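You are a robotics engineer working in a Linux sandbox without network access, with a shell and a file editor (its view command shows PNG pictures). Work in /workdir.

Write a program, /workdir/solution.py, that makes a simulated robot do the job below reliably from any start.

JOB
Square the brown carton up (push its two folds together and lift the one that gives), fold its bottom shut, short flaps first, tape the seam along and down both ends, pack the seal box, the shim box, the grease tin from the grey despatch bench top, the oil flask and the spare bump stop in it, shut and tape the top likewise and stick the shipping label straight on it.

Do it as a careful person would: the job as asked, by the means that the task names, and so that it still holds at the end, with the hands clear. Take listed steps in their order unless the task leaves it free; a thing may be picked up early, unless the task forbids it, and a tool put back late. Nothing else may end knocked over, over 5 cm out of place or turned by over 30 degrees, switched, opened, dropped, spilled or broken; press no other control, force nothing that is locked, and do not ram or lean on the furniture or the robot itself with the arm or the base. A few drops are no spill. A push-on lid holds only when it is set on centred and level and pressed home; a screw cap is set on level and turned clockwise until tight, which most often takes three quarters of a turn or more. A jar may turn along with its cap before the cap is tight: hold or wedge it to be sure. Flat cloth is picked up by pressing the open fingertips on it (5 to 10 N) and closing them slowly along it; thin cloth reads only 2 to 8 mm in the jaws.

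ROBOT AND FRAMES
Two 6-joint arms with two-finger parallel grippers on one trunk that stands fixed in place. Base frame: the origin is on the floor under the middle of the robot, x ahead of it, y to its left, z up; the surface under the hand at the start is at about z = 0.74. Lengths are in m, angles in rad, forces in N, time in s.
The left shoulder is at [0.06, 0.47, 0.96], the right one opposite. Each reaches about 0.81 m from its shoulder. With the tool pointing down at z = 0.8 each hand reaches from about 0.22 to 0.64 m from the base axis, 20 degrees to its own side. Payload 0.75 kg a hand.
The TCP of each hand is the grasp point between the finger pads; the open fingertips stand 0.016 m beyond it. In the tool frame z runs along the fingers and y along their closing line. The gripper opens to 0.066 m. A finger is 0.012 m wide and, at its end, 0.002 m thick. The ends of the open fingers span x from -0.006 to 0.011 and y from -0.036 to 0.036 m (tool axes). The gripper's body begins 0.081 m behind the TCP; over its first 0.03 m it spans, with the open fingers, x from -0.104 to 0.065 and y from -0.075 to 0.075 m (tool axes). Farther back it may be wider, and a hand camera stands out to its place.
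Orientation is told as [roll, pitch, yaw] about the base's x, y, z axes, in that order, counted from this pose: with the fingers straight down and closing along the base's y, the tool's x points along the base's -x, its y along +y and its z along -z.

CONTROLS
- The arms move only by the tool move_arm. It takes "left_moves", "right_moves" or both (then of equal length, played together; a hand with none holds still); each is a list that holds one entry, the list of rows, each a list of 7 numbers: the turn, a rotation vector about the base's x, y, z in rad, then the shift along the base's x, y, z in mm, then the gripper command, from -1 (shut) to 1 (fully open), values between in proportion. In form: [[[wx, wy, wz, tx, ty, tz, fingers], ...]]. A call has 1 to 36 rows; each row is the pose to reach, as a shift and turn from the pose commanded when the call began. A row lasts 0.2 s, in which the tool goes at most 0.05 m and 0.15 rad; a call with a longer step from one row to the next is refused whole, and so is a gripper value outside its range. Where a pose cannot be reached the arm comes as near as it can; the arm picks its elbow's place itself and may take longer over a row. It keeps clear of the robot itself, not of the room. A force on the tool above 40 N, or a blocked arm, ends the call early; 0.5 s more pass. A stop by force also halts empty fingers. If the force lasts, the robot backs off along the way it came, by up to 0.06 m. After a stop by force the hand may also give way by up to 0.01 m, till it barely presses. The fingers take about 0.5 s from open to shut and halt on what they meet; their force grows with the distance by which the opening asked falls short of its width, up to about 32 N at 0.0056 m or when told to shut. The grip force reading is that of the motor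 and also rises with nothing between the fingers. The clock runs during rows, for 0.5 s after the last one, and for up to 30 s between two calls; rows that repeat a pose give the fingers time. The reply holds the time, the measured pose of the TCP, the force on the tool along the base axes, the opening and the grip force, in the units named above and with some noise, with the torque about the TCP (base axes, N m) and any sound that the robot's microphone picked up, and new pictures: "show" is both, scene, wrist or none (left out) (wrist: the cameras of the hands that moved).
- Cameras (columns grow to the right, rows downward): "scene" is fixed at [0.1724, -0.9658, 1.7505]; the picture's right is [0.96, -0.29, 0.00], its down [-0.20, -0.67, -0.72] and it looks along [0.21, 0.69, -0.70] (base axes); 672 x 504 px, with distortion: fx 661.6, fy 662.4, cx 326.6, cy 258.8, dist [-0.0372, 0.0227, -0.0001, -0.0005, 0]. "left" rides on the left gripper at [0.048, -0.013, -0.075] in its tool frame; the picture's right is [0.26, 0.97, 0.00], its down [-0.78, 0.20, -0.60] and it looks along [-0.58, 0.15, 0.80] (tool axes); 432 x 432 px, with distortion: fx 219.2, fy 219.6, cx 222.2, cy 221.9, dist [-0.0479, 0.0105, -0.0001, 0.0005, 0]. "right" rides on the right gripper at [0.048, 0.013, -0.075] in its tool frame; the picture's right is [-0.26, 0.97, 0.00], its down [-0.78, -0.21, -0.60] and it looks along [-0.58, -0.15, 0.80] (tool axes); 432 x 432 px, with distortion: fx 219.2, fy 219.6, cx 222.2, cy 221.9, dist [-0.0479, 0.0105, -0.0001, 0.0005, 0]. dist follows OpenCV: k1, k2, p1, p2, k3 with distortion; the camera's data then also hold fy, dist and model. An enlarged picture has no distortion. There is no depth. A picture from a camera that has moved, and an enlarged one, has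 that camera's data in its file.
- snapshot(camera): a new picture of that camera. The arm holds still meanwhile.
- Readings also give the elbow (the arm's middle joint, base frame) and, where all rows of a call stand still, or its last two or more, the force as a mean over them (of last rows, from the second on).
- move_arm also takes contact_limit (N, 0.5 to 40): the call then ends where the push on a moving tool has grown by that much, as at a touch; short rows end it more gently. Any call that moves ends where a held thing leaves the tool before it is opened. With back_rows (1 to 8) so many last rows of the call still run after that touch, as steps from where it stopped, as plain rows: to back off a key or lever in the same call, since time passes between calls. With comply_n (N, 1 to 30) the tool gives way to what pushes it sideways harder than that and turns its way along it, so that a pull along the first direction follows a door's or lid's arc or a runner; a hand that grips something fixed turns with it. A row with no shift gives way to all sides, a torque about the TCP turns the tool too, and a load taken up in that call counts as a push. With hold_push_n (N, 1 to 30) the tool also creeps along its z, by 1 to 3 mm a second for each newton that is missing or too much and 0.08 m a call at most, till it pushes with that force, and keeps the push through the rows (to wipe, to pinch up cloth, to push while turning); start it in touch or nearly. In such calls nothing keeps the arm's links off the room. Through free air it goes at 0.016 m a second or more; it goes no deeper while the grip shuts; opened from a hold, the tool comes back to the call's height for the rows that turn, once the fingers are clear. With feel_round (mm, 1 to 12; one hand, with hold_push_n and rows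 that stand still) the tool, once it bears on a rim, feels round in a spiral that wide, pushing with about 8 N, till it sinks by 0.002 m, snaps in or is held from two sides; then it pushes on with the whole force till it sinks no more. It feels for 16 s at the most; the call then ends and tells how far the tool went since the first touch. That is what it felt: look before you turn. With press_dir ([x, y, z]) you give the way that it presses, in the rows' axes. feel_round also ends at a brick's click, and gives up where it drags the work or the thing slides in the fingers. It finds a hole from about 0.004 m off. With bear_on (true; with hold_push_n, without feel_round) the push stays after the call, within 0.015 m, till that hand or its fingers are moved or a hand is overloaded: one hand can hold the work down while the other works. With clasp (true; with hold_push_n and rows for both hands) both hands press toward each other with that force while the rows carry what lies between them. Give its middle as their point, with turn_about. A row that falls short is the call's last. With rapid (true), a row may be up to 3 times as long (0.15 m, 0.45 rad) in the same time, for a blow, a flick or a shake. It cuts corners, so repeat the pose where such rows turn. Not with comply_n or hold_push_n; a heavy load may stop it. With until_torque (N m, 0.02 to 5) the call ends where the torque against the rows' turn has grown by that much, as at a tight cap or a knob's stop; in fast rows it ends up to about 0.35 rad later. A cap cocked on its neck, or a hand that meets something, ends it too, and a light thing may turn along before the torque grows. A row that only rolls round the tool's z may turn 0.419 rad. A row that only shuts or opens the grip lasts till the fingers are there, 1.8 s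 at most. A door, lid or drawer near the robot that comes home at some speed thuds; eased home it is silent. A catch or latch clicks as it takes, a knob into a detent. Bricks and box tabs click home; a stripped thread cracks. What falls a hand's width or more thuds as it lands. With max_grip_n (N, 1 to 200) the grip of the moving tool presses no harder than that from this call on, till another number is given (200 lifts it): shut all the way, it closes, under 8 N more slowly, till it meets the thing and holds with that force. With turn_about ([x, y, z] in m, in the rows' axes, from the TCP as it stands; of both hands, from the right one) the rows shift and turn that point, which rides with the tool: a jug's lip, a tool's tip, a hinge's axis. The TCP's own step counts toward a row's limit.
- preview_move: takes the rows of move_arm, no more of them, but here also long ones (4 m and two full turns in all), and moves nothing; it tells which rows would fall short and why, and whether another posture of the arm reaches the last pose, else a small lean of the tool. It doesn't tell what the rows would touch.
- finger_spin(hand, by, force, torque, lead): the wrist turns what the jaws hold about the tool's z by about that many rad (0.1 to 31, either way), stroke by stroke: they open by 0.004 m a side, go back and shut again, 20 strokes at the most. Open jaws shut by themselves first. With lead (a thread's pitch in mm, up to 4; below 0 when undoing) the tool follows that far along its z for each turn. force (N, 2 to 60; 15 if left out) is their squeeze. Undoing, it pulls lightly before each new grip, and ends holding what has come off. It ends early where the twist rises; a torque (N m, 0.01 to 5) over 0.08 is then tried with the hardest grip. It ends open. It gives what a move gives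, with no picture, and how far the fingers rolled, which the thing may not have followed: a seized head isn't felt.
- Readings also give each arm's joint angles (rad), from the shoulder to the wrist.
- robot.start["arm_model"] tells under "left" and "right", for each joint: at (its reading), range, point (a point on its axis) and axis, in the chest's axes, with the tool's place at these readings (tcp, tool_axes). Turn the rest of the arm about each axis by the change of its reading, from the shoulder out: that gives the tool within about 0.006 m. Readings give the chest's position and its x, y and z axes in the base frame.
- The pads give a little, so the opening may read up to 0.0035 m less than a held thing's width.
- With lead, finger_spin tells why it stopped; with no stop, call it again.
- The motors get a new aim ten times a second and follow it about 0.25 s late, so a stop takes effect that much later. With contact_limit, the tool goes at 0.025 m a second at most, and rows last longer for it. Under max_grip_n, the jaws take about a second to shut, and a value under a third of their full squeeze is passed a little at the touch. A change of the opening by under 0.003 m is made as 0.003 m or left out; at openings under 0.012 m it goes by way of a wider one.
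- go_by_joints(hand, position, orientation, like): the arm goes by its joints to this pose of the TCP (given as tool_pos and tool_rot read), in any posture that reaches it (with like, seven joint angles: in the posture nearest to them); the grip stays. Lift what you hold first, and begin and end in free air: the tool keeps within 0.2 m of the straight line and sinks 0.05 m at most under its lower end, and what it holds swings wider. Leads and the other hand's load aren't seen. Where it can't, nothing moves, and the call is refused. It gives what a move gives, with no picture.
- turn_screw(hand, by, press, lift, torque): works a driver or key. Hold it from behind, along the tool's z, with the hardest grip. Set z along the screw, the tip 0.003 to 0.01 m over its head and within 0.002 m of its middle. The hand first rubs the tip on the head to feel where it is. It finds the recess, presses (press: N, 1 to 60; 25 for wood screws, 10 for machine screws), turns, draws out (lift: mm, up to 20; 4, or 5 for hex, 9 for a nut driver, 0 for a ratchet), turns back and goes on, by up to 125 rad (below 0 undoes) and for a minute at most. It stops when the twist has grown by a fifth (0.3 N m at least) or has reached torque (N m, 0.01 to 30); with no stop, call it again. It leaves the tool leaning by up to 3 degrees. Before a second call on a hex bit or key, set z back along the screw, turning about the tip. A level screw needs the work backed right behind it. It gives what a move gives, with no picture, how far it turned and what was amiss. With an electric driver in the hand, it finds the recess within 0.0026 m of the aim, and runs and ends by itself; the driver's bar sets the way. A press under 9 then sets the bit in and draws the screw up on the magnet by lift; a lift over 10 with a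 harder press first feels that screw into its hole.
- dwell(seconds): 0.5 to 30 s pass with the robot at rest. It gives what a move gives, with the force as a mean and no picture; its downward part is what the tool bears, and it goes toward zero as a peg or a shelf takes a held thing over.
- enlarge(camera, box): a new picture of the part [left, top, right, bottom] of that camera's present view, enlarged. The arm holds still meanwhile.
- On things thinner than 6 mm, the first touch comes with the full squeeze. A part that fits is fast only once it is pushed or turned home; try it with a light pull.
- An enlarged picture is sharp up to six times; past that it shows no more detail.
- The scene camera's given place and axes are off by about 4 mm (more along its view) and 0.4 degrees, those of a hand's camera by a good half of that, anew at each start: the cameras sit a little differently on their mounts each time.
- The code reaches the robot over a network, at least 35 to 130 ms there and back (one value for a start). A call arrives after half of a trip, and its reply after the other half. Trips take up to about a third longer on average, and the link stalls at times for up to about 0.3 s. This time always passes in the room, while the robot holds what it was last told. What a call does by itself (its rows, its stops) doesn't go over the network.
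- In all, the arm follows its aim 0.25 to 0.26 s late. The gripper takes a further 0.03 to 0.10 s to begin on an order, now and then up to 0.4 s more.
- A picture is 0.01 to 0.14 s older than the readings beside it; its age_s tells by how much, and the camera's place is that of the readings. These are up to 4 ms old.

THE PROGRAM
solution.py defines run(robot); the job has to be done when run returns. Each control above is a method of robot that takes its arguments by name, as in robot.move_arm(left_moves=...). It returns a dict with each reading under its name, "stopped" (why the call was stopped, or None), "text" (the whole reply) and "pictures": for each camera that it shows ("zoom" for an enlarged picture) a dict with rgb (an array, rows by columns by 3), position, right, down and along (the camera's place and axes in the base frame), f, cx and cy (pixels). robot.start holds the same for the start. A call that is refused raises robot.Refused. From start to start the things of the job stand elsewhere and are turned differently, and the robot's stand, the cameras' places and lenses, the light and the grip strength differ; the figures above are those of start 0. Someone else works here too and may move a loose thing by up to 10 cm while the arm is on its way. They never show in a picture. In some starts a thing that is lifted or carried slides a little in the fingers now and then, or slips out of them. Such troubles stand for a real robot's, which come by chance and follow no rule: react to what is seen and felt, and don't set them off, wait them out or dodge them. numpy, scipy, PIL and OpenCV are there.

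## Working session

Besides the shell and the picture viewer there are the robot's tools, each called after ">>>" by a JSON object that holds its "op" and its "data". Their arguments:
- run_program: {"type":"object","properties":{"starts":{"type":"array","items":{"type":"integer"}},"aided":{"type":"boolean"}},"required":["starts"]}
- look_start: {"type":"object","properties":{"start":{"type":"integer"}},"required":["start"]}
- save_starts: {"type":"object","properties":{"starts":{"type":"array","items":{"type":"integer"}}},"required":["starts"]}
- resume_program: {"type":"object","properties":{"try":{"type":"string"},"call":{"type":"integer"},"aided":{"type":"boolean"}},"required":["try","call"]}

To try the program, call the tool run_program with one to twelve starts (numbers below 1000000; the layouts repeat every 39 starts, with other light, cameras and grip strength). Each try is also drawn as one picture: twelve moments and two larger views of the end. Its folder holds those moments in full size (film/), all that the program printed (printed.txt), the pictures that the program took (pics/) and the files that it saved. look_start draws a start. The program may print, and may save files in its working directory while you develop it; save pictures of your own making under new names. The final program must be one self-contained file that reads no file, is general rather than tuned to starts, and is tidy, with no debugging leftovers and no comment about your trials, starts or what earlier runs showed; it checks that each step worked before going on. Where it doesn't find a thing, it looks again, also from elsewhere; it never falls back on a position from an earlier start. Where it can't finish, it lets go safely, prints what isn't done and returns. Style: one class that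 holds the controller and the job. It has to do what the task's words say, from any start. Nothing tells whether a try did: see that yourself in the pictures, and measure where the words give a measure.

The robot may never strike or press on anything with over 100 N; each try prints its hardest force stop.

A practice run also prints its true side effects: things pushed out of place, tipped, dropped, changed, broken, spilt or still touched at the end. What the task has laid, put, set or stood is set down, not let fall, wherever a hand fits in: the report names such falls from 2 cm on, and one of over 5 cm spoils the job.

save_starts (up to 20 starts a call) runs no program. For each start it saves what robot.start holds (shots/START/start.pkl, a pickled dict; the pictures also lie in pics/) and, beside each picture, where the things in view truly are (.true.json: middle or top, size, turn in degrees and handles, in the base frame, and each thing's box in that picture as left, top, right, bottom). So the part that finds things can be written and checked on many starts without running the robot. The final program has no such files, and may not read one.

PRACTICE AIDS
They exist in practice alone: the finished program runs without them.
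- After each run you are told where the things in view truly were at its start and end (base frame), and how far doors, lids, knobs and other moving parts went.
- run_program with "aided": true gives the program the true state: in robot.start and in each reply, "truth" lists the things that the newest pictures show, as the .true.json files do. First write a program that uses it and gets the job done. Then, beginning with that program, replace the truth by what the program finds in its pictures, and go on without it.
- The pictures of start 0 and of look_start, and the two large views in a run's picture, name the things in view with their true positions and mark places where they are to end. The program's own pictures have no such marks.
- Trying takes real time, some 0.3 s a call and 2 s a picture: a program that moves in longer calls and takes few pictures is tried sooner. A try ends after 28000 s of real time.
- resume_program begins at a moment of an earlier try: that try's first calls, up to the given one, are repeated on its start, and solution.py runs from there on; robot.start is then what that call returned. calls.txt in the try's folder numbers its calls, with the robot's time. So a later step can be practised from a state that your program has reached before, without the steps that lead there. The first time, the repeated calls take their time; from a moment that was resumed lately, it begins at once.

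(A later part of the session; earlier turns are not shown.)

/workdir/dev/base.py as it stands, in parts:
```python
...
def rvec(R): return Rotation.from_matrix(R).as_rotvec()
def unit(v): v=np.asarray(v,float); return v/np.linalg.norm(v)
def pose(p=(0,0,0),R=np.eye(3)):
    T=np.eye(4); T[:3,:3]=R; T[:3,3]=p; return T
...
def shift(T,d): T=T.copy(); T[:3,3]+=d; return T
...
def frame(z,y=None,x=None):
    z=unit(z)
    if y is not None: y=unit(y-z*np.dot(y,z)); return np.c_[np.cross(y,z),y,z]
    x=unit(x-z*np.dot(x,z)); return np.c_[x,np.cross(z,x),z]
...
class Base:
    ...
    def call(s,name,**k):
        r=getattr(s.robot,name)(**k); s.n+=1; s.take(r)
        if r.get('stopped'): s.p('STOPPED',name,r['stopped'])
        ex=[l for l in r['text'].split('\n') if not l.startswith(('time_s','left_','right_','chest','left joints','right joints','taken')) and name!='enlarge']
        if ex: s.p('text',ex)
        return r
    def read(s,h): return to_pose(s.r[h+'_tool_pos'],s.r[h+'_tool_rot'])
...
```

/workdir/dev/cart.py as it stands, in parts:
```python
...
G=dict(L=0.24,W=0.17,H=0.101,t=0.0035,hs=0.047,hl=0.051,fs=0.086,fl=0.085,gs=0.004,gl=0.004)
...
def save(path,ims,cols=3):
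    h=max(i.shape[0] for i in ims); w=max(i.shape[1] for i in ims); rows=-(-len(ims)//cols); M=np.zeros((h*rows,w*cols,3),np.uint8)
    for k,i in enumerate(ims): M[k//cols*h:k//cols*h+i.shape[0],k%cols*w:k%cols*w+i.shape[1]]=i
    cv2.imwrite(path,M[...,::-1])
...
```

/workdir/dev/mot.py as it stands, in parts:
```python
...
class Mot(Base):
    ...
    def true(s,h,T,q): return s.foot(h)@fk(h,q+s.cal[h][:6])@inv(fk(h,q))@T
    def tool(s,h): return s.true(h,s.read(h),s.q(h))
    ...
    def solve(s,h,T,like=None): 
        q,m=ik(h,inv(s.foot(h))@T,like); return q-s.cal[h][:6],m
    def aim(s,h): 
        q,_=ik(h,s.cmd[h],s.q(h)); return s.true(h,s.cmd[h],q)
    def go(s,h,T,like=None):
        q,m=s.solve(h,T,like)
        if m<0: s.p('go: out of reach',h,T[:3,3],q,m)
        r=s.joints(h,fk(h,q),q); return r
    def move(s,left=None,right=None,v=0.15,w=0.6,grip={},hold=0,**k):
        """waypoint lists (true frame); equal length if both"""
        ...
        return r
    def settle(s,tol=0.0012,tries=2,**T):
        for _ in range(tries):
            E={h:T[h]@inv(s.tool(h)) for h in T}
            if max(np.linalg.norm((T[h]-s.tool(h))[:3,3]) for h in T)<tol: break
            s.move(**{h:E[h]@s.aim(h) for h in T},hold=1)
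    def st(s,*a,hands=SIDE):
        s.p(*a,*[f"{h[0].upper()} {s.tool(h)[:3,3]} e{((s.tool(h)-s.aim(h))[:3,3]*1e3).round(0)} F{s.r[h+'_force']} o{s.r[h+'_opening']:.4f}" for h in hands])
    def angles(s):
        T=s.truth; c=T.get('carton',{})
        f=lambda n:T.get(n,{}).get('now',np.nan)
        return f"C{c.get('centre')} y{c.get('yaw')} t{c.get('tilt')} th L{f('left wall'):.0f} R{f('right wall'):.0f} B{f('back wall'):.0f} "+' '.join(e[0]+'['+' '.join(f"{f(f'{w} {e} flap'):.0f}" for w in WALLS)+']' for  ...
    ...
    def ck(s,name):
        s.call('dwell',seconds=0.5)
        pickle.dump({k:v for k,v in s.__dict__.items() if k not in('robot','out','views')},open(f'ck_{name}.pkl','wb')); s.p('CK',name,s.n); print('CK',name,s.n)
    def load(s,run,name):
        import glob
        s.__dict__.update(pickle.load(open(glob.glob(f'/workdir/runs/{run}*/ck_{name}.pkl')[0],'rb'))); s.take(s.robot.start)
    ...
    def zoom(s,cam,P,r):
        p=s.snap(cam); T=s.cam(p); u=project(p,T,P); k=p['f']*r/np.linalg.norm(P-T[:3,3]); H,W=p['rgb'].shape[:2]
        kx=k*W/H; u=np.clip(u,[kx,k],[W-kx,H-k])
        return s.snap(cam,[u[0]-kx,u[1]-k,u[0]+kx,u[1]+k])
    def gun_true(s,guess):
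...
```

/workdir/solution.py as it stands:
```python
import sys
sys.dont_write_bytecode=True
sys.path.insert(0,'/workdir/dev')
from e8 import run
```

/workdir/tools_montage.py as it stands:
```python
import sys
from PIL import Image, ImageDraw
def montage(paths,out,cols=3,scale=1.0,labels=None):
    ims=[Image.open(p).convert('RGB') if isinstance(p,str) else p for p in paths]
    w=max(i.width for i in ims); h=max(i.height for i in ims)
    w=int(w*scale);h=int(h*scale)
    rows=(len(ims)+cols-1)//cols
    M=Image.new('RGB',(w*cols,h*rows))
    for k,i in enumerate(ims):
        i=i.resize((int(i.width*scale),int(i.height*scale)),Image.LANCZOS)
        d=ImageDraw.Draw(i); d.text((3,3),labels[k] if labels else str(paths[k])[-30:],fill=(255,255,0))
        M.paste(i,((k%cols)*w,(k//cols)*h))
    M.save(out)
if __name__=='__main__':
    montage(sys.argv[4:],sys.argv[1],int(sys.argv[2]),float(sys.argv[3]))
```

```bash
cd /workdir && cat dev/cart.py dev/e7.py dev/e8.py dev/e4.py; cat res.sh mk.sh
```

```text
from base import *
from scipy.ndimage import map_coordinates
G=dict(L=0.24,W=0.17,H=0.101,t=0.0035,hs=0.047,hl=0.051,fs=0.086,fl=0.085,gs=0.004,gl=0.004)
WALLS=('front','right','back','left')
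def panels(T,theta=np.pi/2,flaps=np.zeros(8),g=G):
    """12 panels: walls, bottom flaps, top flaps (front,right,back,left). carton frame: origin middle of the front wall's inner face"""
    L,W,t=g['L'],g['W'],g['t']; e=np.array([np.cos(theta),0,np.sin(theta)])
    c=[-X*L/2,X*L/2,X*L/2+e*W,-X*L/2+e*W]; C=np.zeros((12,3)); A=np.zeros((12,3,3)); Hf=np.zeros((12,3))
    for i in range(4):
        a,b=c[i],c[(i+1)%4]; ln=W if i%2 else L; u=(b-a)/ln; n=np.array([u[2],0,-u[0]]); o=(a+b)/2
        h,f,gap=(g['hs'],g['fs'],g['gs']) if i%2 else (g['hl'],g['fl'],g['gl'])
        C[i]=o+n*t/2; A[i]=[u,Y,n]; Hf[i]=[ln/2,h,t/2]
        for k,sg in ((4+i,-1),(8+i,1)):
            ph=flaps[k-4]; d=sg*Y*np.cos(ph)-n*np.sin(ph); m=n*np.cos(ph)+sg*Y*np.sin(ph)
            C[k]=o+sg*h*Y+d*f/2+m*t/2; A[k]=[u,d,m]; Hf[k]=[ln/2-gap,f/2,t/2]
    return app(T,C),A@T[:3,:3].T,Hf
def hit(o,d,B):
    C,A,Hf=B; oo=np.einsum('kij,kj->ki',A,o-C); dd=np.einsum('kij,nj->nki',A,d); dd=np.where(np.abs(dd)<1e-9,1e-9,dd)
    t0=(-np.sign(dd)*Hf-oo)/dd; t1=(np.sign(dd)*Hf-oo)/dd; a=t0.max(2); ok=(a<t1.min(2))&(a>0)
    a=np.where(ok,a,np.inf); k=a.argmin(1); dist=a.min(1); return dist,np.where(np.isfinite(dist),k,-1)
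def samples(B,eye,step=0.008):
    C,A,Hf=B; K=[];U=[];N=[]
    for k in range(len(C)):
        w=np.sign(A[k,2]@(eye-C[k]))
        for ax in (0,1):
            n=max(2,int(2*Hf[k,1-ax]/step)); v=(np.arange(n)+.5)/n*2-1
            for sg in(-1,1):
                u=np.zeros((n,3)); u[:,ax]=sg; u[:,1-ax]=v; u[:,2]=w; U.append(u); K+= [k]*n; N+=[ax]*n
    return np.array(K),np.concatenate(U),np.array(N)
def pts(B,K,U): return B[0][K]+np.einsum('ni,nij->nj',U*B[2][K],B[1][K])
def brown(rgb):
    f=rgb.astype(np.float32); return f[...,0]-f[...,2]
def draw(p,T,B,col=(0,255,0),sc=2,img=None):
    im=cv2.resize(p['rgb'],None,fx=sc,fy=sc,interpolation=cv2.INTER_CUBIC) if img is None else img
    K,U,N=samples(B,T[:3,3],0.003); P=pts(B,K,U); d=P-T[:3,3]; r=np.linalg.norm(d,axis=1)
    dist,_=hit(T[:3,3],d/r[:,None],B); ok=(dist>r-0.002)&(d@T[:3,2]>0.01)
    for u in np.round((project(p,T,P[ok])+.5)*sc-.5).astype(int):
        if 0<=u[0]<im.shape[1] and 0<=u[1]<im.shape[0]: im[u[1],u[0]]=col
    return im
def save(path,ims,cols=3):
    h=max(i.shape[0] for i in ims); w=max(i.shape[1] for i in ims); rows=-(-len(ims)//cols); M=np.zeros((h*rows,w*cols,3),np.uint8)
    for k,i in enumerate(ims): M[k//cols*h:k//cols*h+i.shape[0],k%cols*w:k%cols*w+i.shape[1]]=i
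    cv2.imwrite(path,M[...,::-1])
def measure(p,T,B,R):
    eye=T[:3,3]; K,U,N=samples(B,eye); P=pts(B,K,U); i=np.arange(len(K))
    out=B[1][K,N]*U[i,N][:,None]; tan=B[1][K,1-N]
    u=project(p,T,P); t=project(p,T,P+tan*1e-3)-u; n=np.c_[t[:,1],-t[:,0]]; n/=np.linalg.norm(n,axis=1)[:,None]+1e-9
    n*=np.sign(((project(p,T,P+out*1e-3)-u)*n).sum(1))[:,None]
    d=P-eye; r=np.linalg.norm(d,axis=1); dist,_=hit(eye,d/r[:,None],B)
    H,W=p['rgb'].shape[:2]
    ok=(dist>r-0.002)&(d@T[:3,2]>0.02)&(u[:,0]>3)&(u[:,1]>3)&(u[:,0]<W-4)&(u[:,1]<H-4)
    for off in (1,3,6): ok&=hit(eye,rays(p,T,u+n*(off+2.)),B)[1]<0
    K,U,u,n=K[ok],U[ok],u[ok],n[ok]
    if 'br' not in p: p['br']=cv2.GaussianBlur(brown(p['rgb']),(0,0),0.8); p['v']=p['rgb'].max(2).astype(np.float32)
    s=np.arange(-R-3,R+3.01,0.5); Q=u[:,None]+n[:,None]*s[None,:,None]; co=[Q[...,1],Q[...,0]]
    b=map_coordinates(p['br'],co,order=1,mode='nearest'); v=map_coordinates(p['v'],co,order=1,mode='nearest')
    g=b[:,4:-8]-b[:,8:-4]; g=np.where((v[:,12:]>55)&(b[:,:-12]>20)&(b[:,12:]<b[:,:-12]*0.5),g,0); j=np.clip(g.argmax(1),1,g.shape[1]-2); i=np.arange(len(K))
    a,c,e=g[i,j-1],g[i,j],g[i,j+1]; ok=(c>10)&(a>0)&(e>0)&(c>=a)&(c>=e)
    off=s[6:-6][j]+0.25*(a-e)/np.minimum(a-2*c+e,-1e-6)
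    return K[ok],U[ok],(u+n*off[:,None])[ok],n[ok]
from mot import *
ROLLER=np.array([.1415,-.05,.029])
def run(robot):
    s=Mot(robot); s.load('011','above'); h='right'
    b=D(36); s.grasp=pose([-0.045,-0.0165,0.027],frame([np.sin(b),0,-np.cos(b)],x=-X))
    def gun(p,psi,along=Y):   # roller centre at p, moving along
        zg=np.cross(along,Z)*-1; into=-Z; lay=-along
        xg=into*np.cos(psi)-lay*np.sin(psi); R=np.c_[xg,np.cross(zg,xg),zg]
        return pose(p-R@ROLLER,R)@s.grasp
    def obs(tag,upd=False):
        s.zoom('scene',app(s.tool(h)@inv(s.grasp),ROLLER),0.09); G,e=s.gun_true(s.tool(h)@inv(s.grasp)); g=inv(G)@s.tool(h)
        s.st(tag,'roller',app(G,ROLLER),'grasp',(g[:3,3]*1e3).round(0),np.degrees(rvec(g[:3,:3]@s.grasp[:3,:3].T)).round(0),round(e,1),hands=[h]); s.p(s.r['right_ft_torque'],s.angles()[:40],[k for k in s.truth if 'tape' in k])
        if upd: s.grasp=g
    obs('start',True)
    p=np.array([0.40,-0.30,0.765]); ps=D(-30)
    s.move(right=gun(p+Z*.03,ps),hold=2); obs('over')
    s.move(right=gun(p+Z*.003,ps),v=.03,hold=2); obs('touch')
    s.move(right=gun(p-Z*.003,ps),v=.03,hold=2); obs('press')
    s.move(right=gun(p-Z*.003+Y*.04,ps),v=.04,hold=2); obs('pull40')
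    s.move(right=gun(p-Z*.003+Y*.10,ps),v=.04,hold=2); obs('pull100'); s.ck('pulled')
    s.move(right=gun(p+Z*.02+Y*.14,ps),v=.04,hold=2); obs('lifted')
    for a in (10,40,60):
        s.move(right=gun(p+Z*.02+Y*.14,D(a)),v=.06,hold=2); obs(f'psi{a}')
    s.move(right=gun(p+Z*.03+Y*.17,D(a)),v=.06,hold=2); obs(f'away')
    s.save()
from mot import *
ROLLER=np.array([.1415,-.05,.029])
def run(robot):
    s=Mot(robot); s.load('011','above'); h='right'
    b=D(38); s.grasp=pose([-0.049,-0.017,0.023],frame([np.sin(b),0,-np.cos(b)],x=-X))
    al=unit([-1,0,0])
    def gun(p,psi,along=al):   # roller centre at p, moving along
        zg=np.cross(along,Z)*-1; into=-Z; lay=-along
        xg=into*np.cos(psi)-lay*np.sin(psi); R=np.c_[xg,np.cross(zg,xg),zg]
        return pose(p-R@ROLLER,R)@s.grasp
    def obs(tag,upd=False):
        s.zoom('scene',app(s.tool(h)@inv(s.grasp),ROLLER),0.07); s.zoom('left',app(s.tool(h)@inv(s.grasp),ROLLER),0.07); G,e=s.gun_true(s.tool(h)@inv(s.grasp)); g=inv(G)@s.tool(h)
        s.st(tag,'roller',app(G,ROLLER),'blade',app(G,[.13,-.024,.029]),'zg',G[:3,2],hands=[h]); s.p(s.angles()[:40],[k for k in s.truth if 'tape' in k])
    s.move(left=shift(s.aim('left'),Z*.05))
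    Tl=pose([0.37,-0.05,0.77],frame([0,-.5,-.87],x=Y))
    s.go('left',shift(Tl,Z*.1)); s.move(left=shift(Tl,-Z*.012),v=.08,hold=1)
    p=np.array([0.42,-0.19,0.765])
    s.move(right=gun(p+Z*.08,D(0)),hold=1); s.p(s.q(h))
    s.move(right=gun(p+Z*.04,D(42)),hold=2); s.p(s.q(h)); obs('over'); s.ck('over')
    s.move(right=gun(p+Z*.003,D(42)),v=.03,hold=2); obs('touch')
    s.move(right=gun(p-Z*.006,D(42)),v=.03,hold=4); obs('press')
    s.move(right=gun(p-Z*.006+al*.01,D(20)),v=.04,hold=2); obs('psi20')
    s.move(right=gun(p-Z*.006+al*.05,D(20)),v=.04,hold=2); obs('pull')
    s.move(right=gun(p-Z*.006+al*.10,D(0)),v=.04,hold=2); obs('pull'); s.ck('pulled')
    s.save()
from mot import *
def run(robot):
    s=Mot(robot); s.load('008','sq90')
    T=s.tool('right'); s.move(right=shift(T,[0,0.002,-0.003]),v=.05,hold=1); s.st(); s.look('relax',('scene','right'))
    T=s.aim('right')
    s.move(right=shift(T,[0,0.022,0.001]),v=.05,hold=1); s.st(); s.look('90',('scene','right'))
    s.move(right=shift(T,[0,0.05,-0.002]),v=.05,hold=1); s.st(); s.look('100',('scene','right'))
    s.move(right=shift(T,[0,0.078,-0.009]),v=.05,hold=1); s.st(); s.look('110',('scene','right'))
    s.move(right=[shift(T,[0,0.05,0]),shift(T,[0,0,0.01]),shift(T,[0,-0.1,0.06])],v=.1,hold=1); s.st(); s.look('free',('scene','right'))
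    s.call('dwell',seconds=5); s.look('later',('scene','right'))
    s.call('dwell',seconds=10); s.look('later',('scene','right'))
    s.save()
#!/bin/bash
# res.sh pattern start stop step cols scale
cd /workdir; R=$(ls -d runs/* | sort -V | tail -1); cut -c1-230 $R/log.txt | grep -v 'stops so far' | tail -${N:-60}; [ -n "$1" ] && python3 dev/m.py $(basename $R) "$@"; true
#!/bin/bash
printf "import sys\nsys.dont_write_bytecode=True\nsys.path.insert(0,'/workdir/dev')\nfrom $1 import run\n" > /workdir/solution.py
```

View /workdir/start0/pics/000_scene.png

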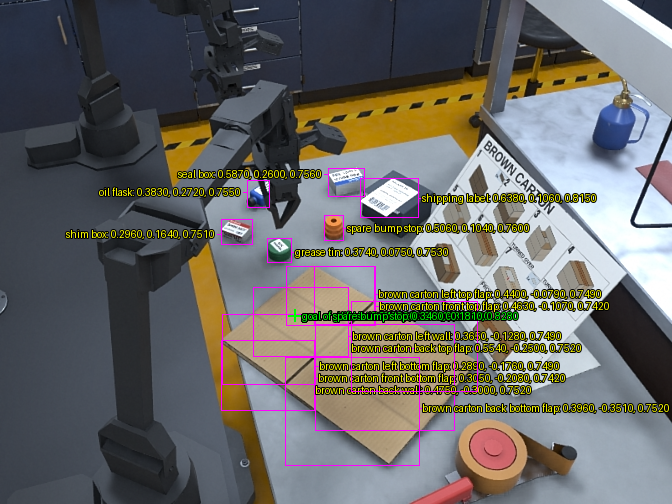

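```bash
cd /workdir && ls shots/21 shots/21/pics; python3 - <<'E'
import json,glob
f=glob.glob('shots/21/**/*scene*.true.json',recursive=True)[0]
d=json.load(open(f))
print(type(d))
for t in (d if isinstance(d,list) else d.get('things',d)): print(json.dumps(t)[:520])
E
ls runs/012_start21 runs/012_start21/pics; cat runs/012_start21/log.txt | cut -c1-220; cat runs/012_start21/printed.txt | tail -30
```

```text
shots/21:
pics
start.pkl

shots/21/pics:
000_left.json
000_left.png
000_left.true.json
000_right.json
000_right.png
000_right.true.json
000_scene.json
000_scene.png
000_scene.true.json
<class 'dict'>
{"name": "brown carton", "centre": [0.37, -0.065, 0.742], "size": [0.24, 0.101, 0.004], "yaw": -90.0, "tilt": 0, "foot_top_z": [0.74, 0.743]}
{"name": "seal box", "centre": [0.255, 0.235, 0.756], "size": [0.075, 0.05, 0.032], "yaw": -87.0, "tilt": 0, "foot_top_z": [0.74, 0.772], "box": [237, 181, 266, 217]}
{"name": "brown carton inside", "top": [0.325, -0.065, 0.828], "size": [0.228, 0.158], "yaw": -90.0}
{"name": "shim box", "centre": [0.565, 0.08, 0.751], "size": [0.055, 0.04, 0.022], "yaw": 93.0, "tilt": 0, "foot_top_z": [0.74, 0.762], "box": [395, 217, 422, 244]}
{"name": "grease tin", "centre": [0.33, 0.135, 0.753], "size": [0.051, 0.051, 0.026], "yaw": -80.0, "tilt": 0, "foot_top_z": [0.74, 0.766], "box": [279, 213, 305, 239]}
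{"name": "oil flask", "centre": [0.34, 0.243, 0.755], "size": [0.094, 0.044, 0.03], "yaw": -93.0, "tilt": 0, "foot_top_z": [0.74, 0.77], "box": [278, 175, 300, 209]}
{"name": "spare bump stop", "centre": [0.433, 0.264, 0.76], "size": [0.044, 0.044, 0.04], "yaw": -16.0, "tilt": 0, "foot_top_z": [0.74, 0.78], "box": [320, 167, 338, 191]}
{"name": "shipping label", "centre": [0.525, 0.195, 0.815], "size": [0.076, 0.114, 0.0], "yaw": -90.0, "tilt": 0, "foot_top_z": [0.814, 0.816], "box": [348, 159, 409, 188]}
{"name": "brown carton left wall", "centre": [0.37, -0.03, 0.749], "moves": "turns", "axis": [-1.0, 0.0, 0.0], "pivot": [0.37, -0.115, 0.75], "now": 2.0, "shut_open": [90.0, 0.0], "box": [294, 250, 360, 322]}
{"name": "brown carton left bottom flap", "centre": [0.28, -0.03, 0.749], "handles": [[0.245, -0.057, 0.75]], "moves": "turns", "axis": [0.0, -1.0, 0.03], "pivot": [0.323, -0.03, 0.749], "now": 0.0, "shut_open": [90.0, 0.0], "box": [251, 257, 308, 330]}
{"name": "brown carton front bottom flap", "centre": [0.276, -0.065, 0.742], "handles": [[0.241, -0.026, 0.742]], "moves": "turns", "axis": [0.0, 1.0, 0.0], "pivot": [0.319, -0.065, 0.742], "now": 0.0, "shut_open": [90.0, 0.0], "box": [249, 265, 306, 331]}
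{"name": "brown carton left top flap", "centre": [0.46, -0.03, 0.749], "handles": [[0.495, -0.03, 0.749]], "moves": "turns", "axis": [0.0, 1.0, -0.03], "pivot": [0.417, -0.03, 0.749], "now": 0.0, "shut_open": [90.0, 0.0], "box": [341, 244, 406, 314]}
{"name": "brown carton front top flap", "centre": [0.464, -0.065, 0.742], "handles": [[0.499, -0.065, 0.742]], "moves": "turns", "axis": [0.0, -1.0, 0.0], "pivot": [0.421, -0.065, 0.742], "now": 0.0, "shut_open": [90.0, 0.0], "box": [362, 246, 407, 315]}
{"name": "brown carton back wall", "centre": [0.37, -0.235, 0.752], "moves": "turns", "axis": [-1.0, 0.0, 0.0], "pivot": [0.37, -0.355, 0.75], "now": 178.0, "shut_open": [90.0, 0.0], "box": [306, 314, 401, 454]}
{"name": "brown carton back bottom flap", "centre": [0.276, -0.235, 0.752], "handles": [[0.241, -0.274, 0.752]], "moves": "turns", "axis": [0.0, -1.0, 0.0], "pivot": [0.319, -0.235, 0.752], "now": 0.0, "shut_open": [90.0, 0.0], "box": [258, 325, 332, 462]}
{"name": "brown carton back top flap", "centre": [0.464, -0.235, 0.752], "handles": [[0.499, -0.235, 0.752]], "moves": "turns", "axis": [0.0, 1.0, 0.0], "pivot": [0.421, -0.235, 0.752], "now": 0.0, "shut_open": [90.0, 0.0], "box": [363, 308, 454, 439]}
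runs/012_start21:
calls.txt
ck_pulled.pkl
film
film.png
log.txt
pics
printed.txt
solution.py
views.pkl

runs/012_start21/pics:
021_scene.json
021_scene.png
022_zoom.json
022_zoom.png
024_scene.json
024_scene.png
025_zoom.json
025_zoom.png
027_scene.json
027_scene.png
028_zoom.json
028_zoom.png
030_scene.json
030_scene.png
031_zoom.json
031_zoom.png
033_scene.json
033_scene.png
034_zoom.json
034_zoom.png
036_scene.json
036_scene.png
037_zoom.json
037_zoom.png
040_scene.json
040_scene.png
041_zoom.json
041_zoom.png
043_scene.json
043_scene.png
044_zoom.json
044_zoom.png
046_scene.json
046_scene.png
047_zoom.json
047_zoom.png
049_scene.json
049_scene.png
050_zoom.json
050_zoom.png
052_scene.json
052_scene.png
053_zoom.json
053_zoom.png
[18 22.8] start roller [ 0.448 -0.303  0.859] grasp [-49. -17.  24.] [ 0. -2. -1.] 0.4 R [ 0.399 -0.239  1.034] e[ -3.  -3. -11.] F[-3.1, -7.0, -3.2] o0.0217
[18 22.8] [0.27, 0.08, 0.24] C[0.373, -0.068, 0.742] y-89.0 t0 th L2  ['red tape gun']
[21 24.6] over roller [ 0.392 -0.302  0.784] grasp [-49. -17.  23.] [ 1.  0. -0.] 0.2 R [ 0.401 -0.236  0.966] e[ -4.  -3. -10.] F[-4.7, -6.6, -3.2] o0.0217
[21 24.6] [0.07, -0.22, -0.14] C[0.373, -0.068, 0.742] y-89.0 t0 th L2  ['red tape gun']
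[24 26.7] touch roller [ 0.396 -0.3    0.766] grasp [-49. -16.  23.] [ 1.  0. -1.] 0.2 R [ 0.404 -0.233  0.947] e[-1.  1. -2.] F[-0.9, 1.7, 2.9] o0.0217
[24 26.7] [-0.09, 0.07, -0.22] C[0.373, -0.068, 0.742] y-89.0 t0 th L2  ['red tape gun']
[27 28.0] press roller [ 0.4   -0.3    0.766] grasp [-48. -17.  23.] [-0.  0.  0.] 0.2 R [ 0.406 -0.232  0.946] e[0. 1. 3.] F[-1.3, 1.3, 7.8] o0.0217
[27 28.0] [-0.37, 0.07, -0.27] C[0.373, -0.068, 0.742] y-89.0 t0 th L2  ['red tape gun']
[30 30.1] pull40 roller [ 0.399 -0.275  0.765] grasp [-48. -16.  23.] [ 0.  0. -1.] 0.2 R [ 0.407 -0.199  0.942] e[ 2. -5. -1.] F[-3.5, -8.0, 6.2] o0.0220
[30 30.1] [-0.64, -0.15, 0.18] C[0.373, -0.068, 0.742] y-89.0 t0 th L2  ['red tape gun']
[33 32.8] pull100 roller [ 0.4   -0.216  0.766] grasp [-49. -17.  23.] [ 1.  0. -1.] 0.2 R [ 0.408 -0.138  0.942] e[ 2. -4. -1.] F[-4.0, -8.5, 4.8] o0.0220
[33 32.8] [-0.53, -0.14, 0.17] C[0.373, -0.068, 0.742] y-89.0 t0 th L2  ['red tape gun']
[34 34.0] CK pulled 34
[37 36.2] lifted roller [ 0.393 -0.162  0.772] grasp [-49. -17.  23.] [-0.  0. -0.] 0.1 R [ 0.403 -0.097  0.954] e[ -2.  -3. -12.] F[-3.8, -10.9, -4.3] o0.0217
[37 36.2] [0.36, -0.1, 0.23] C[0.373, -0.068, 0.742] y-89.0 t0 th L2  ['red tape gun']
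[40 39.5] psi10 roller [ 0.392 -0.166  0.767] grasp [-49. -17.  23.] [ 1.  0. -0.] 0.2 R [ 0.404 -0.227  0.951] e[ -1.  -1. -16.] F[6.8, 9.2, -6.2] o0.0217
[40 39.5] [-0.03, -0.02, -0.24] C[0.373, -0.069, 0.742] y-89.0 t0 th L2  ['red tape gun']
[40 39.5] move: out of reach right -0.9769522571781142 [ 0.403 -0.016  2.625 -0.08  -0.539  4.025]
[41 41.5] text ['right hand out of reach, approached as far as the arm can: row 6 (row 6: joint 6 at its end (1 is at the shoulder); short by 0.008 m and 0.052 rad)']
[43 41.5] psi40 roller [ 0.391 -0.16   0.765] grasp [-49. -16.  23.] [-0.  1. -0.] 0.5 R [ 0.403 -0.272  0.923] e[ 1. 31. 10.] F[7.0, 7.7, -8.2] o0.0217
[43 41.5] [-0.01, -0.18, -0.17] C[0.374, -0.069, 0.742] y-89.0 t0 th L2  ['red tape gun']
[43 41.5] move: out of reach right -1.2741698303907771 [ 0.108  0.413  2.674 -0.472 -1.201  4.322]
[44 42.4] text ['right hand out of reach, approached as far as the arm can: row 1 (row 1: joint 6 at its end (1 is at the shoulder); short by 0.006 m and 0.052 rad)']
[46 42.4] psi60 roller [ 0.391 -0.16   0.765] grasp [-49. -16.  23.] [-0.  1. -0.] 0.5 R [ 0.403 -0.272  0.923] e[ 2. 63. 68.] F[5.5, 7.2, -7.7] o0.0217
[46 42.4] [0.01, -0.17, -0.18] C[0.374, -0.069, 0.742] y-89.0 t0 th L2  ['red tape gun']
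[46 42.4] move: out of reach right -1.2879055146283296 [ 0.26   0.362  2.663 -0.325 -1.139  4.336]
[49 44.1] away roller [ 0.387 -0.135  0.776] grasp [-49. -17.  23.] [-0.  0. -1.] 0.5 R [ 0.399 -0.247  0.934] e[-2. 59. 69.] F[-5.0, -6.7, -1.4] o0.0217
[49 44.1] [-0.02, 0.15, 0.19] C[0.374, -0.069, 0.742] y-89.0 t0 th L2  ['red tape gun']
CK pulled 34
```

```bash
cd /workdir && python3 dev/m.py 012_start21 zoom 0 9 1 3 0.6; cat dev/m.py; ls runs/009_start21/pics runs/010_start21/pics runs/011_start21/pics | head -80; cat dev/e6.py
```

```text
import sys,glob,os
sys.path.insert(0,'/workdir')
from tools_montage import montage
# usage: m.py run pattern start stop step cols scale
run=sys.argv[1]; fs=sorted(glob.glob(f'/workdir/runs/{run}*/pics/*{sys.argv[2]}*.png'))
a,b,st,cols=map(int,sys.argv[3:7]); fs=fs[a:b:st]
montage(fs,'/workdir/tmp/m1.png',cols,float(sys.argv[7]),[os.path.basename(f)[:-4] for f in fs])
runs/009_start21/pics:
032_scene.json
032_scene.png
033_right.json
033_right.png
035_scene.json
035_scene.png
036_right.json
036_right.png
038_scene.json
038_scene.png
039_right.json
039_right.png
041_scene.json
041_scene.png
042_right.json
042_right.png
044_scene.json
044_scene.png
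045_right.json
045_right.png
048_scene.json
048_scene.png
049_right.json
049_right.png
052_scene.json
052_scene.png
053_right.json
053_right.png

runs/010_start21/pics:
000_left.json
000_left.png
000_right.json
000_right.png
000_scene.json
000_scene.png
005_scene.json
005_scene.png
006_zoom.json
006_zoom.png
008_scene.json
008_scene.png
009_zoom.json
009_zoom.png
012_scene.json
012_scene.png
013_zoom.json
013_zoom.png
015_scene.json
015_scene.png
016_zoom.json
016_zoom.png
020_scene.json
020_scene.png
021_zoom.json
021_zoom.png
023_scene.json
023_scene.png
024_zoom.json
024_zoom.png

runs/011_start21/pics:
000_left.json
000_left.png
000_right.json
000_right.png
000_scene.json
000_scene.png
004_right.json
004_right.png
007_right.json
007_right.png
011_right.json
011_right.png
012_scene.json
012_scene.png
017_right.json
017_right.png
018_scene.json
from mot import *
ROLLER=np.array([.1415,-.05,.029])
def run(robot):
    s=Mot(robot); s.begin(21); h='right'
    G=pose([0.399,-0.498,0.74],rz(D(5)))
    b=D(20); grasp=pose([-0.045,-0.0165,0.027],frame([np.sin(b),0,-np.cos(b)],x=-X))
    T=G@grasp
    s.go(h,shift(T,Z*.12)); s.move(right=shift(T,Z*.04),hold=1,grip={h:0.4}); s.settle(right=shift(T,Z*.04))
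    s.move(right=shift(s.aim(h),-Z*.04),v=.08,hold=1); s.settle(right=T); s.st(hands=[h]); s.snap(h)
    s.move(grip={h:-1},hold=5); s.st(hands=[h]); s.snap(h); s.ck('grasp')
    s.move(right=shift(s.aim(h),Z*.15),v=.08,hold=3); s.st(hands=[h]); s.snap(h); s.snap('scene'); s.p(s.truth['red tape gun'])
    def gun(p,psi,along=Y):   # roller centre at p, moving along
        zg=np.cross(along,Z)*-1; into=-Z; lay=-along
        xg=into*np.cos(psi)-lay*np.sin(psi); R=np.c_[xg,np.cross(zg,xg),zg]
        return pose(p-R@ROLLER,R)@grasp
    Tl=pose([0.37,0.02,0.77],frame([0,-.5,-.87],x=-Z))
    s.go('left',shift(Tl,Z*.1)); s.move(left=shift(Tl,-Z*.012),v=.08,hold=1)
    p=np.array([0.40,-0.30,0.766])
    s.move(right=gun(p+Z*.1,D(-30)),hold=2); s.st(); s.snap(h); s.snap('scene'); s.p(s.truth['red tape gun'],s.q(h)); s.ck('above')
    s.save()
```

View /workdir/tmp/m1.png

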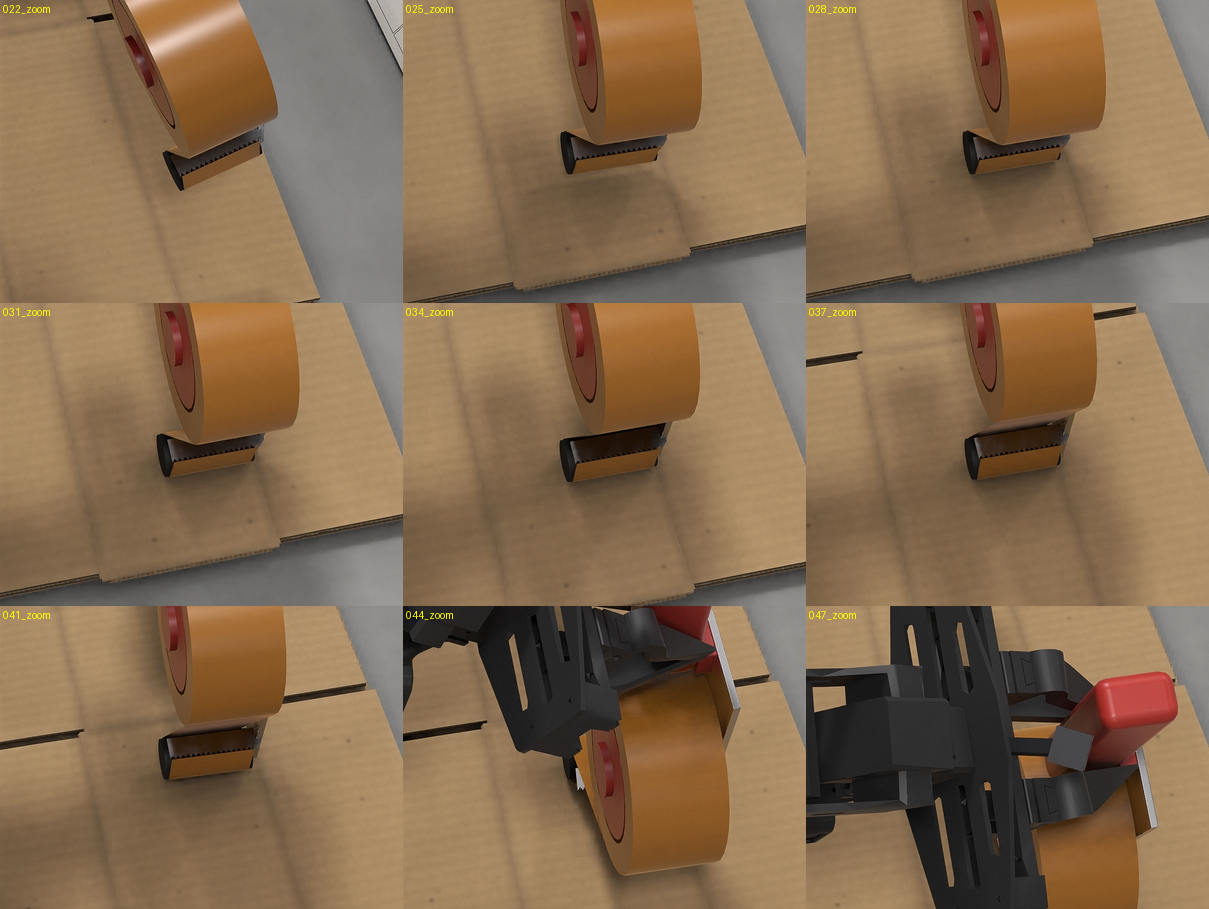

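```bash
cd /workdir && cat > dev/e9.py <<'E'
from mot import *
ROLLER=np.array([.1415,-.05,.029])
b=D(38); GR=pose([-0.049,-0.017,0.023],frame([np.sin(b),0,-np.cos(b)],x=-X))
al=unit([-1,0.35,0])
def gun(p,psi,along=al):   # roller centre at p, moving along
    zg=np.cross(along,Z)*-1; into=-Z; lay=-along
    xg=into*np.cos(psi)-lay*np.sin(psi); R=np.c_[xg,np.cross(zg,xg),zg]
    return pose(p-R@ROLLER,R)@GR
p=np.array([0.40,-0.20,0.765])
def run(robot):
    s=Mot(robot); s.load('011','grasp'); h='right'
    def obs(tag,upd=False):
        P=app(s.tool(h)@inv(GR),ROLLER)
        s.zoom('scene',P,0.08); G,e=s.gun_true(s.tool(h)@inv(GR))
        s.st(tag,'roller',app(G,ROLLER),'blade',app(G,[.13,-.024,.029]),'zg',G[:3,2],hands=[h]); s.p(s.angles()[:40],[k for k in s.truth if 'tape' in k])
    s.move(right=shift(s.aim(h),Z*.15),v=.08,hold=3)
    Tl=pose([0.37,-0.02,0.77],frame([0,-.5,-.87],x=-Z))
    s.go('left',shift(Tl,Z*.1)); s.move(left=shift(Tl,-Z*.012),v=.08,hold=1)
    s.go(h,gun(p+Z*.10,D(20)),like=np.array([1,0,2,-1,1,0.])); s.p(s.q(h))
    s.move(right=gun(p+Z*.04,D(44)),hold=2); s.p(s.q(h)); obs('over'); s.ck('over')
    s.move(right=gun(p+Z*.003,D(44)),v=.03,hold=2); obs('touch')
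    s.move(right=gun(p-Z*.012,D(44)),v=.03,hold=8); obs('press')
    s.move(right=gun(p-Z*.012+al*.03,D(44)),v=.03,hold=2); obs('pull44')
    s.move(right=gun(p-Z*.012+al*.04,D(15)),v=.04,hold=2); obs('psi15')
    s.move(right=gun(p-Z*.016+al*.09,D(15)),v=.04,hold=2); obs('pull'); s.ck('pulled')
    s.move(right=gun(p-Z*.016+al*.02,D(-20)),v=.04,hold=2); obs('back')
    s.move(right=gun(p+Z*.04+al*.08,D(0)),v=.04,hold=2); obs('lift')
    s.save()
if __name__=='__main__':
    q=np.array([1,0,2,-1,1,0.])
    for d,ps in((Z*.1,20),(Z*.04,44),(al*.03,44),(al*.04,15),(al*.09,15),(al*.02,-20)):
        q,m=ik('right',gun(p+d,D(ps)),q); print(q,m)
E
cd dev && python3 e9.py; cd ..; ./mk.sh e9
```

```text
[0.191 0.278 1.575 1.009 1.195 1.916] 0.9418042315601319
[0.091 0.756 1.261 1.126 1.436 2.025] 0.4640246206231218
[0.116 0.744 1.438 1.164 1.347 1.881] 0.4756450420413354
[0.279 0.245 1.957 1.197 0.911 1.536] 0.9745735791398018
[0.366 0.139 2.115 1.272 0.829 1.501] 0.991267409962076
[ 0.673 -0.113  2.387  1.823  0.251  0.701] 0.7191070955452008
```

>>> {"op": "resume_program", "data": {"try": "011_start21", "call": 7, "aided": true}}

```text
start 21: the program crashed; ended at 16 s after 4 calls; force stops 0; side effects: w carton left is still touched; w gun is still touched; picture: runs/014_start21/film.png
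truly, at the start (base frame, m): brown carton middle [0.37, -0.065, 0.742], turned -90.0 degrees; seal box middle [0.255, 0.235, 0.756], turned -87.0 degrees; brown carton inside top [0.325, -0.065, 0.828], turned -90.0 degrees; shim box middle [0.565, 0.08, 0.751], turned 93.0 degrees; grease tin middle [0.33, 0.135, 0.753], turned -80.0 degrees; oil flask middle [0.34, 0.243, 0.755], turned -93.0 degrees; spare bump stop middle [0.433, 0.264, 0.76], turned -16.0 degrees; shipping label middle [0.525, 0.195, 0.815], turned -90.0 degrees; brown carton left wall middle [0.37, -0.03, 0.749], turned to 2.0 degrees (shut 90.0, open 0.0); brown carton left bottom flap middle [0.28, -0.03, 0.749], turned to 0.0 degrees (shut 90.0, open 0.0); brown carton front bottom flap middle [0.276, -0.065, 0.742], turned to 0.0 degrees (shut 90.0, open 0.0); brown carton left top flap middle [0.46, -0.03, 0.749], turned to 0.0 degrees (shut 90.0, open 0.0); brown carton front top flap middle [0.464, -0.065, 0.742], turned to 0.0 degrees (shut 90.0, open 0.0); brown carton back wall middle [0.37, -0.235, 0.752], turned to 178.0 degrees (shut 90.0, open 0.0); brown carton back bottom flap middle [0.276, -0.235, 0.752], turned to 0.0 degrees (shut 90.0, open 0.0); brown carton back top flap middle [0.464, -0.235, 0.752], turned to 0.0 degrees (shut 90.0, open 0.0)
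truly, at the end (base frame, m): brown carton middle [0.372, -0.069, 0.742], turned -90.0 degrees; seal box middle [0.255, 0.235, 0.756], turned -87.0 degrees; brown carton inside top [0.327, -0.069, 0.828], turned -90.0 degrees; shim box middle [0.565, 0.08, 0.751], turned 93.0 degrees; grease tin middle [0.33, 0.135, 0.753], turned -80.0 degrees; oil flask middle [0.34, 0.243, 0.755], turned -93.0 degrees; spare bump stop middle [0.433, 0.264, 0.76], turned -16.0 degrees; shipping label middle [0.525, 0.195, 0.815], turned -90.0 degrees; brown carton left wall middle [0.372, -0.033, 0.749], turned to 2.0 degrees (shut 90.0, open 0.0); red tape gun middle [0.393, -0.495, 0.893], turned 6.0 degrees; brown carton left bottom flap middle [0.282, -0.034, 0.749], turned to 0.0 degrees (shut 90.0, open 0.0); brown carton left top flap middle [0.462, -0.033, 0.749], turned to 0.0 degrees (shut 90.0, open 0.0); brown carton front bottom flap middle [0.278, -0.069, 0.742], turned to 0.0 degrees (shut 90.0, open 0.0); brown carton front top flap middle [0.466, -0.068, 0.742], turned to 0.0 degrees (shut 90.0, open 0.0); brown carton back wall middle [0.372, -0.238, 0.752], turned to 178.0 degrees (shut 90.0, open 0.0); brown carton back bottom flap middle [0.278, -0.239, 0.752], turned to 0.0 degrees (shut 90.0, open 0.0)
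truly, parts that move: brown carton left wall turns from 90 (shut) to 0 (open) degrees: 2 at the start, 2 to 2 on the way, 2 at the end; brown carton left bottom flap turns from 90 (shut) to 0 (open) degrees: 0 at the start, 0 to 0 on the way, 0 at the end; brown carton front bottom flap turns from 90 (shut) to 0 (open) degrees: 0 at the start, 0 to 0 on the way, 0 at the end; brown carton left top flap turns from 90 (shut) to 0 (open) degrees: 0 at the start, 0 to 0 on the way, 0 at the end; brown carton front top flap turns from 90 (shut) to 0 (open) degrees: 0 at the start, 0 to 0 on the way, 0 at the end; brown carton back wall turns from 90 (shut) to 0 (open) degrees: 178 at the start, 178 to 178 on the way, 178 at the end; brown carton back bottom flap turns from 90 (shut) to 0 (open) degrees: 0 at the start, 0 to 0 on the way, 0 at the end; brown carton back top flap turns from 90 (shut) to 0 (open) degrees: 0 at the start, 0 to 0 on the way, 0 at the end
Traceback (most recent call last):
  File "/workdir/dev/e9.py", line 19, in run
    s.go(h,gun(p+Z*.10,D(20)),like=np.array([1,0,2,-1,1,0.])); s.p(s.q(h))
    ~~~~^^^^^^^^^^^^^^^^^^^^^^^^^^^^^^^^^^^^^^^^^^^^^^^^^^^^^
  File "/workdir/dev/mot.py", line 20, in go
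    r=s.joints(h,fk(h,q),q); return r
  File "/workdir/dev/base.py", line 101, in joints
    r=s.call('go_by_joints',hand=h,position=[float(v) for v in T[:3,3]],orientation=[float(v) for v in to_rpy(T)],**k); s.cmd[h]=T; return r
  File "/workdir/dev/base.py", line 86, in call
    r=getattr(s.robot,name)(**k); s.n+=1; s.take(r)
Refused: it found no way there; nothing moved
```

```bash
cd /workdir && python3 - <<'E'
s=open('dev/mot.py').read()
s=s.replace("    def settle(s,","""    def swing(s,h,T,like=None,rate=0.7):
        q0,_=ik(h,s.cmd[h],s.q(h)); q1,m=s.solve(h,T,like if like is not None else q0)
        if m<0: raise RuntimeError(f'swing out of reach {q1} {m}')
        P=[fk(h,q0+(q1-q0)*t) for t in np.linspace(0,1,21)]
        n=int(np.ceil(20*max(max(np.linalg.norm((a-b)[:3,3])/.04,np.linalg.norm(rvec(a[:3,:3]@b[:3,:3].T))/.13) for a,b in zip(P,P[1:]))))
        n=max(n,int(np.abs(q1-q0).max()/rate/.2)+1); rows=[fk(h,q0+(q1-q0)*t) for t in np.linspace(0,1,n+1)[1:]]
        s.p('swing',h,q0,q1,'min z',min(r[2,3] for r in rows).round(3))
        for a in range(0,n,36):
            r=s.call('move_arm',**{h+'_moves':[[[*map(float,rvec(T[:3,:3]@s.cmd[h][:3,:3].T)),*map(float,(T-s.cmd[h])[:3,3]*1000),float(s.grip[h])] for T in rows[a:a+36]]]})
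            s.cmd[h]=rows[a:a+36][-1]
            if r['stopped']: s.cmd[h]=s.read(h); break
        if np.abs(s.q(h)-q1).max()>.3: s.p('swing ended at',s.q(h))
    def settle(s,""")
open('dev/mot.py','w').write(s)
s=open('dev/e9.py').read()
s=s.replace("s.go(h,gun(p+Z*.10,D(20)),like=np.array([1,0,2,-1,1,0.]))","s.swing(h,gun(p+Z*.10,D(20)))").replace("Z*.15)","Z*.22)")
open('dev/e9.py','w').write(s)
E
cat runs/014_start21/log.txt
```

```text
(no output)
```

>>> {"op": "resume_program", "data": {"try": "011_start21", "call": 7, "aided": true}}

```text
start 21: the program ran to its end; ended at 44 s after 30 calls; force stops 0; side effects: w carton left is still touched; w gun is still touched; picture: runs/015_start21/film.png
truly, at the start (base frame, m): brown carton middle [0.37, -0.065, 0.742], turned -90.0 degrees; seal box middle [0.255, 0.235, 0.756], turned -87.0 degrees; brown carton inside top [0.325, -0.065, 0.828], turned -90.0 degrees; shim box middle [0.565, 0.08, 0.751], turned 93.0 degrees; grease tin middle [0.33, 0.135, 0.753], turned -80.0 degrees; oil flask middle [0.34, 0.243, 0.755], turned -93.0 degrees; spare bump stop middle [0.433, 0.264, 0.76], turned -16.0 degrees; shipping label middle [0.525, 0.195, 0.815], turned -90.0 degrees; brown carton left wall middle [0.37, -0.03, 0.749], turned to 2.0 degrees (shut 90.0, open 0.0); brown carton left bottom flap middle [0.28, -0.03, 0.749], turned to 0.0 degrees (shut 90.0, open 0.0); brown carton front bottom flap middle [0.276, -0.065, 0.742], turned to 0.0 degrees (shut 90.0, open 0.0); brown carton left top flap middle [0.46, -0.03, 0.749], turned to 0.0 degrees (shut 90.0, open 0.0); brown carton front top flap middle [0.464, -0.065, 0.742], turned to 0.0 degrees (shut 90.0,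 open 0.0); brown carton back wall middle [0.37, -0.235, 0.752], turned to 178.0 degrees (shut 90.0, open 0.0); brown carton back bottom flap middle [0.276, -0.235, 0.752], turned to 0.0 degrees (shut 90.0, open 0.0); brown carton back top flap middle [0.464, -0.235, 0.752], turned to 0.0 degrees (shut 90.0, open 0.0)
truly, at the end (base frame, m): brown carton middle [0.372, -0.07, 0.742], turned -90.0 degrees; seal box middle [0.255, 0.235, 0.756], turned -87.0 degrees; shim box middle [0.565, 0.08, 0.751], turned 93.0 degrees; grease tin middle [0.33, 0.135, 0.753], turned -80.0 degrees; oil flask middle [0.34, 0.243, 0.755], turned -93.0 degrees; spare bump stop middle [0.433, 0.264, 0.76], turned -16.0 degrees; shipping label middle [0.525, 0.195, 0.815], turned -90.0 degrees; brown carton left wall middle [0.372, -0.035, 0.749], turned to 2.0 degrees (shut 90.0, open 0.0); red tape gun middle [0.364, -0.193, 0.928], turned -146.0 degrees; brown carton left bottom flap middle [0.282, -0.035, 0.749], turned to 0.0 degrees (shut 90.0, open 0.0); brown carton left top flap middle [0.462, -0.034, 0.749], turned to 0.0 degrees (shut 90.0, open 0.0); brown carton front bottom flap middle [0.279, -0.07, 0.742], turned to 0.0 degrees (shut 90.0, open 0.0); brown carton front top flap middle [0.466, -0.07, 0.742], turned to 0.0 degrees (shut 90.0, open 0.0); brown carton back wall middle [0.373, -0.24, 0.752], turned to 178.0 degrees (shut 90.0, open 0.0); brown carton back bottom flap middle [0.279, -0.24, 0.751], turned to 0.4 degrees (shut 90.0, open 0.0); brown carton back top flap middle [0.467, -0.239, 0.751], turned to 0.4 degrees (shut 90.0, open 0.0)
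truly, parts that move: brown carton left wall turns from 90 (shut) to 0 (open) degrees: 2 at the start, 2 to 2 on the way, 2 at the end; brown carton left bottom flap turns from 90 (shut) to 0 (open) degrees: 0 at the start, 0 to 0 on the way, 0 at the end; brown carton front bottom flap turns from 90 (shut) to 0 (open) degrees: 0 at the start, 0 to 0 on the way, 0 at the end; brown carton left top flap turns from 90 (shut) to 0 (open) degrees: 0 at the start, 0 to 0 on the way, 0 at the end; brown carton front top flap turns from 90 (shut) to 0 (open) degrees: 0 at the start, 0 to 0 on the way, 0 at the end; brown carton back wall turns from 90 (shut) to 0 (open) degrees: 178 at the start, 178 to 178 on the way, 178 at the end; brown carton back bottom flap turns from 90 (shut) to 0 (open) degrees: 0 at the start, 0 to 0.4 on the way, 0.4 at the end; brown carton back top flap turns from 90 (shut) to 0 (open) degrees: 0 at the start, 0 to 0.6 on the way, 0.4 at the end
CK over 15
CK pulled 31
```

```bash
cd /workdir && ./res.sh zoom 0 9 1 3 0.6
```

```text
[10 16.4] swing right [-0.246 -0.362  2.228  0.161  0.965 -0.393] [0.181 0.286 1.565 1.03  1.217 1.912] min z 0.988
[11 20.9] [0.18  0.291 1.59  1.014 1.215 1.899]
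[12 22.9] [0.086 0.777 1.264 1.129 1.452 2.005]
[14 22.9] over roller [ 0.393 -0.206  0.791] blade [ 0.419 -0.214  0.781] zg [-0.309 -0.951  0.015] R [ 0.544 -0.247  0.906] e[ -5.  -1. -13.] F[-9.5, -0.5, -1.6] o0.0217
[14 22.9] C[0.372, -0.069, 0.742] y-90.0 t0 th L2  ['red tape gun']
[15 24.1] CK over 15
[18 26.5] touch roller [ 0.396 -0.204  0.773] blade [ 0.421 -0.213  0.763] zg [-0.322 -0.946  0.032] R [ 0.549 -0.248  0.885] e[-0. -2.  3.] F[-1.8, -0.1, 8.9] o0.0217
[18 26.5] C[0.372, -0.069, 0.742] y-90.0 t0 th L2  ['red tape gun']
[21 29.4] press roller [ 0.397 -0.204  0.777] blade [ 0.422 -0.213  0.766] zg [-0.324 -0.945  0.048] R [ 0.553 -0.247  0.883] e[ 4. -1. 16.] F[-2.9, -1.7, 17.6] o0.0220
[21 29.4] C[0.372, -0.069, 0.742] y-90.0 t0 th L2  ['red tape gun']
[24 31.6] pull44 roller [ 0.391 -0.203  0.767] blade [ 0.416 -0.212  0.759] zg [-0.323 -0.946  0.015] R [ 0.537 -0.247  0.886] e[ 16. -11.  19.] F[13.0, -1.3, 18.5] o0.0217
[24 31.6] C[0.372, -0.069, 0.742] y-90.0 t0 th L2  ['red tape gun']
[27 35.5] psi15 roller [ 0.335 -0.177  0.764] blade [ 0.362 -0.187  0.763] zg [-0.352 -0.936  0.015] R [ 0.44  -0.208  0.922] e[-0. -0. -6.] F[8.8, 1.8, 2.0] o0.0231
[27 35.5] C[0.372, -0.07, 0.742] y-90.0 t0 th L2 R ['red tape gun']
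[30 37.9] pull roller [ 0.289 -0.158  0.764] blade [ 0.316 -0.169  0.763] zg [-0.363 -0.932  0.017] R [ 0.396 -0.192  0.921] e[ 3. -0. -3.] F[8.5, 0.7, 4.1] o0.0231
[30 37.9] C[0.372, -0.07, 0.742] y-90.0 t0 th L2 R ['red tape gun']
[31 39.1] CK pulled 31
[34 41.3] back roller [ 0.312 -0.164  0.765] blade [ 0.335 -0.176  0.777] zg [-0.489 -0.87   0.053] R [ 0.352 -0.17   0.95 ] e[ 1.  6. 11.] F[2.0, 3.1, 12.9] o0.0269
[34 41.3] C[0.372, -0.07, 0.742] y-90.0 t0 th L2 R ['red tape gun']
[37 44.0] lift roller [ 0.311 -0.182  0.788] blade [ 0.336 -0.19   0.799] zg [-0.328 -0.943  0.049] R [ 0.353 -0.181  0.975] e[ -5.  -3. -20.] F[1.7, 2.8, -10.5] o0.0220
[37 44.0] C[0.372, -0.07, 0.742] y-90.0 t0 th L2 R ['red tape gun']
```

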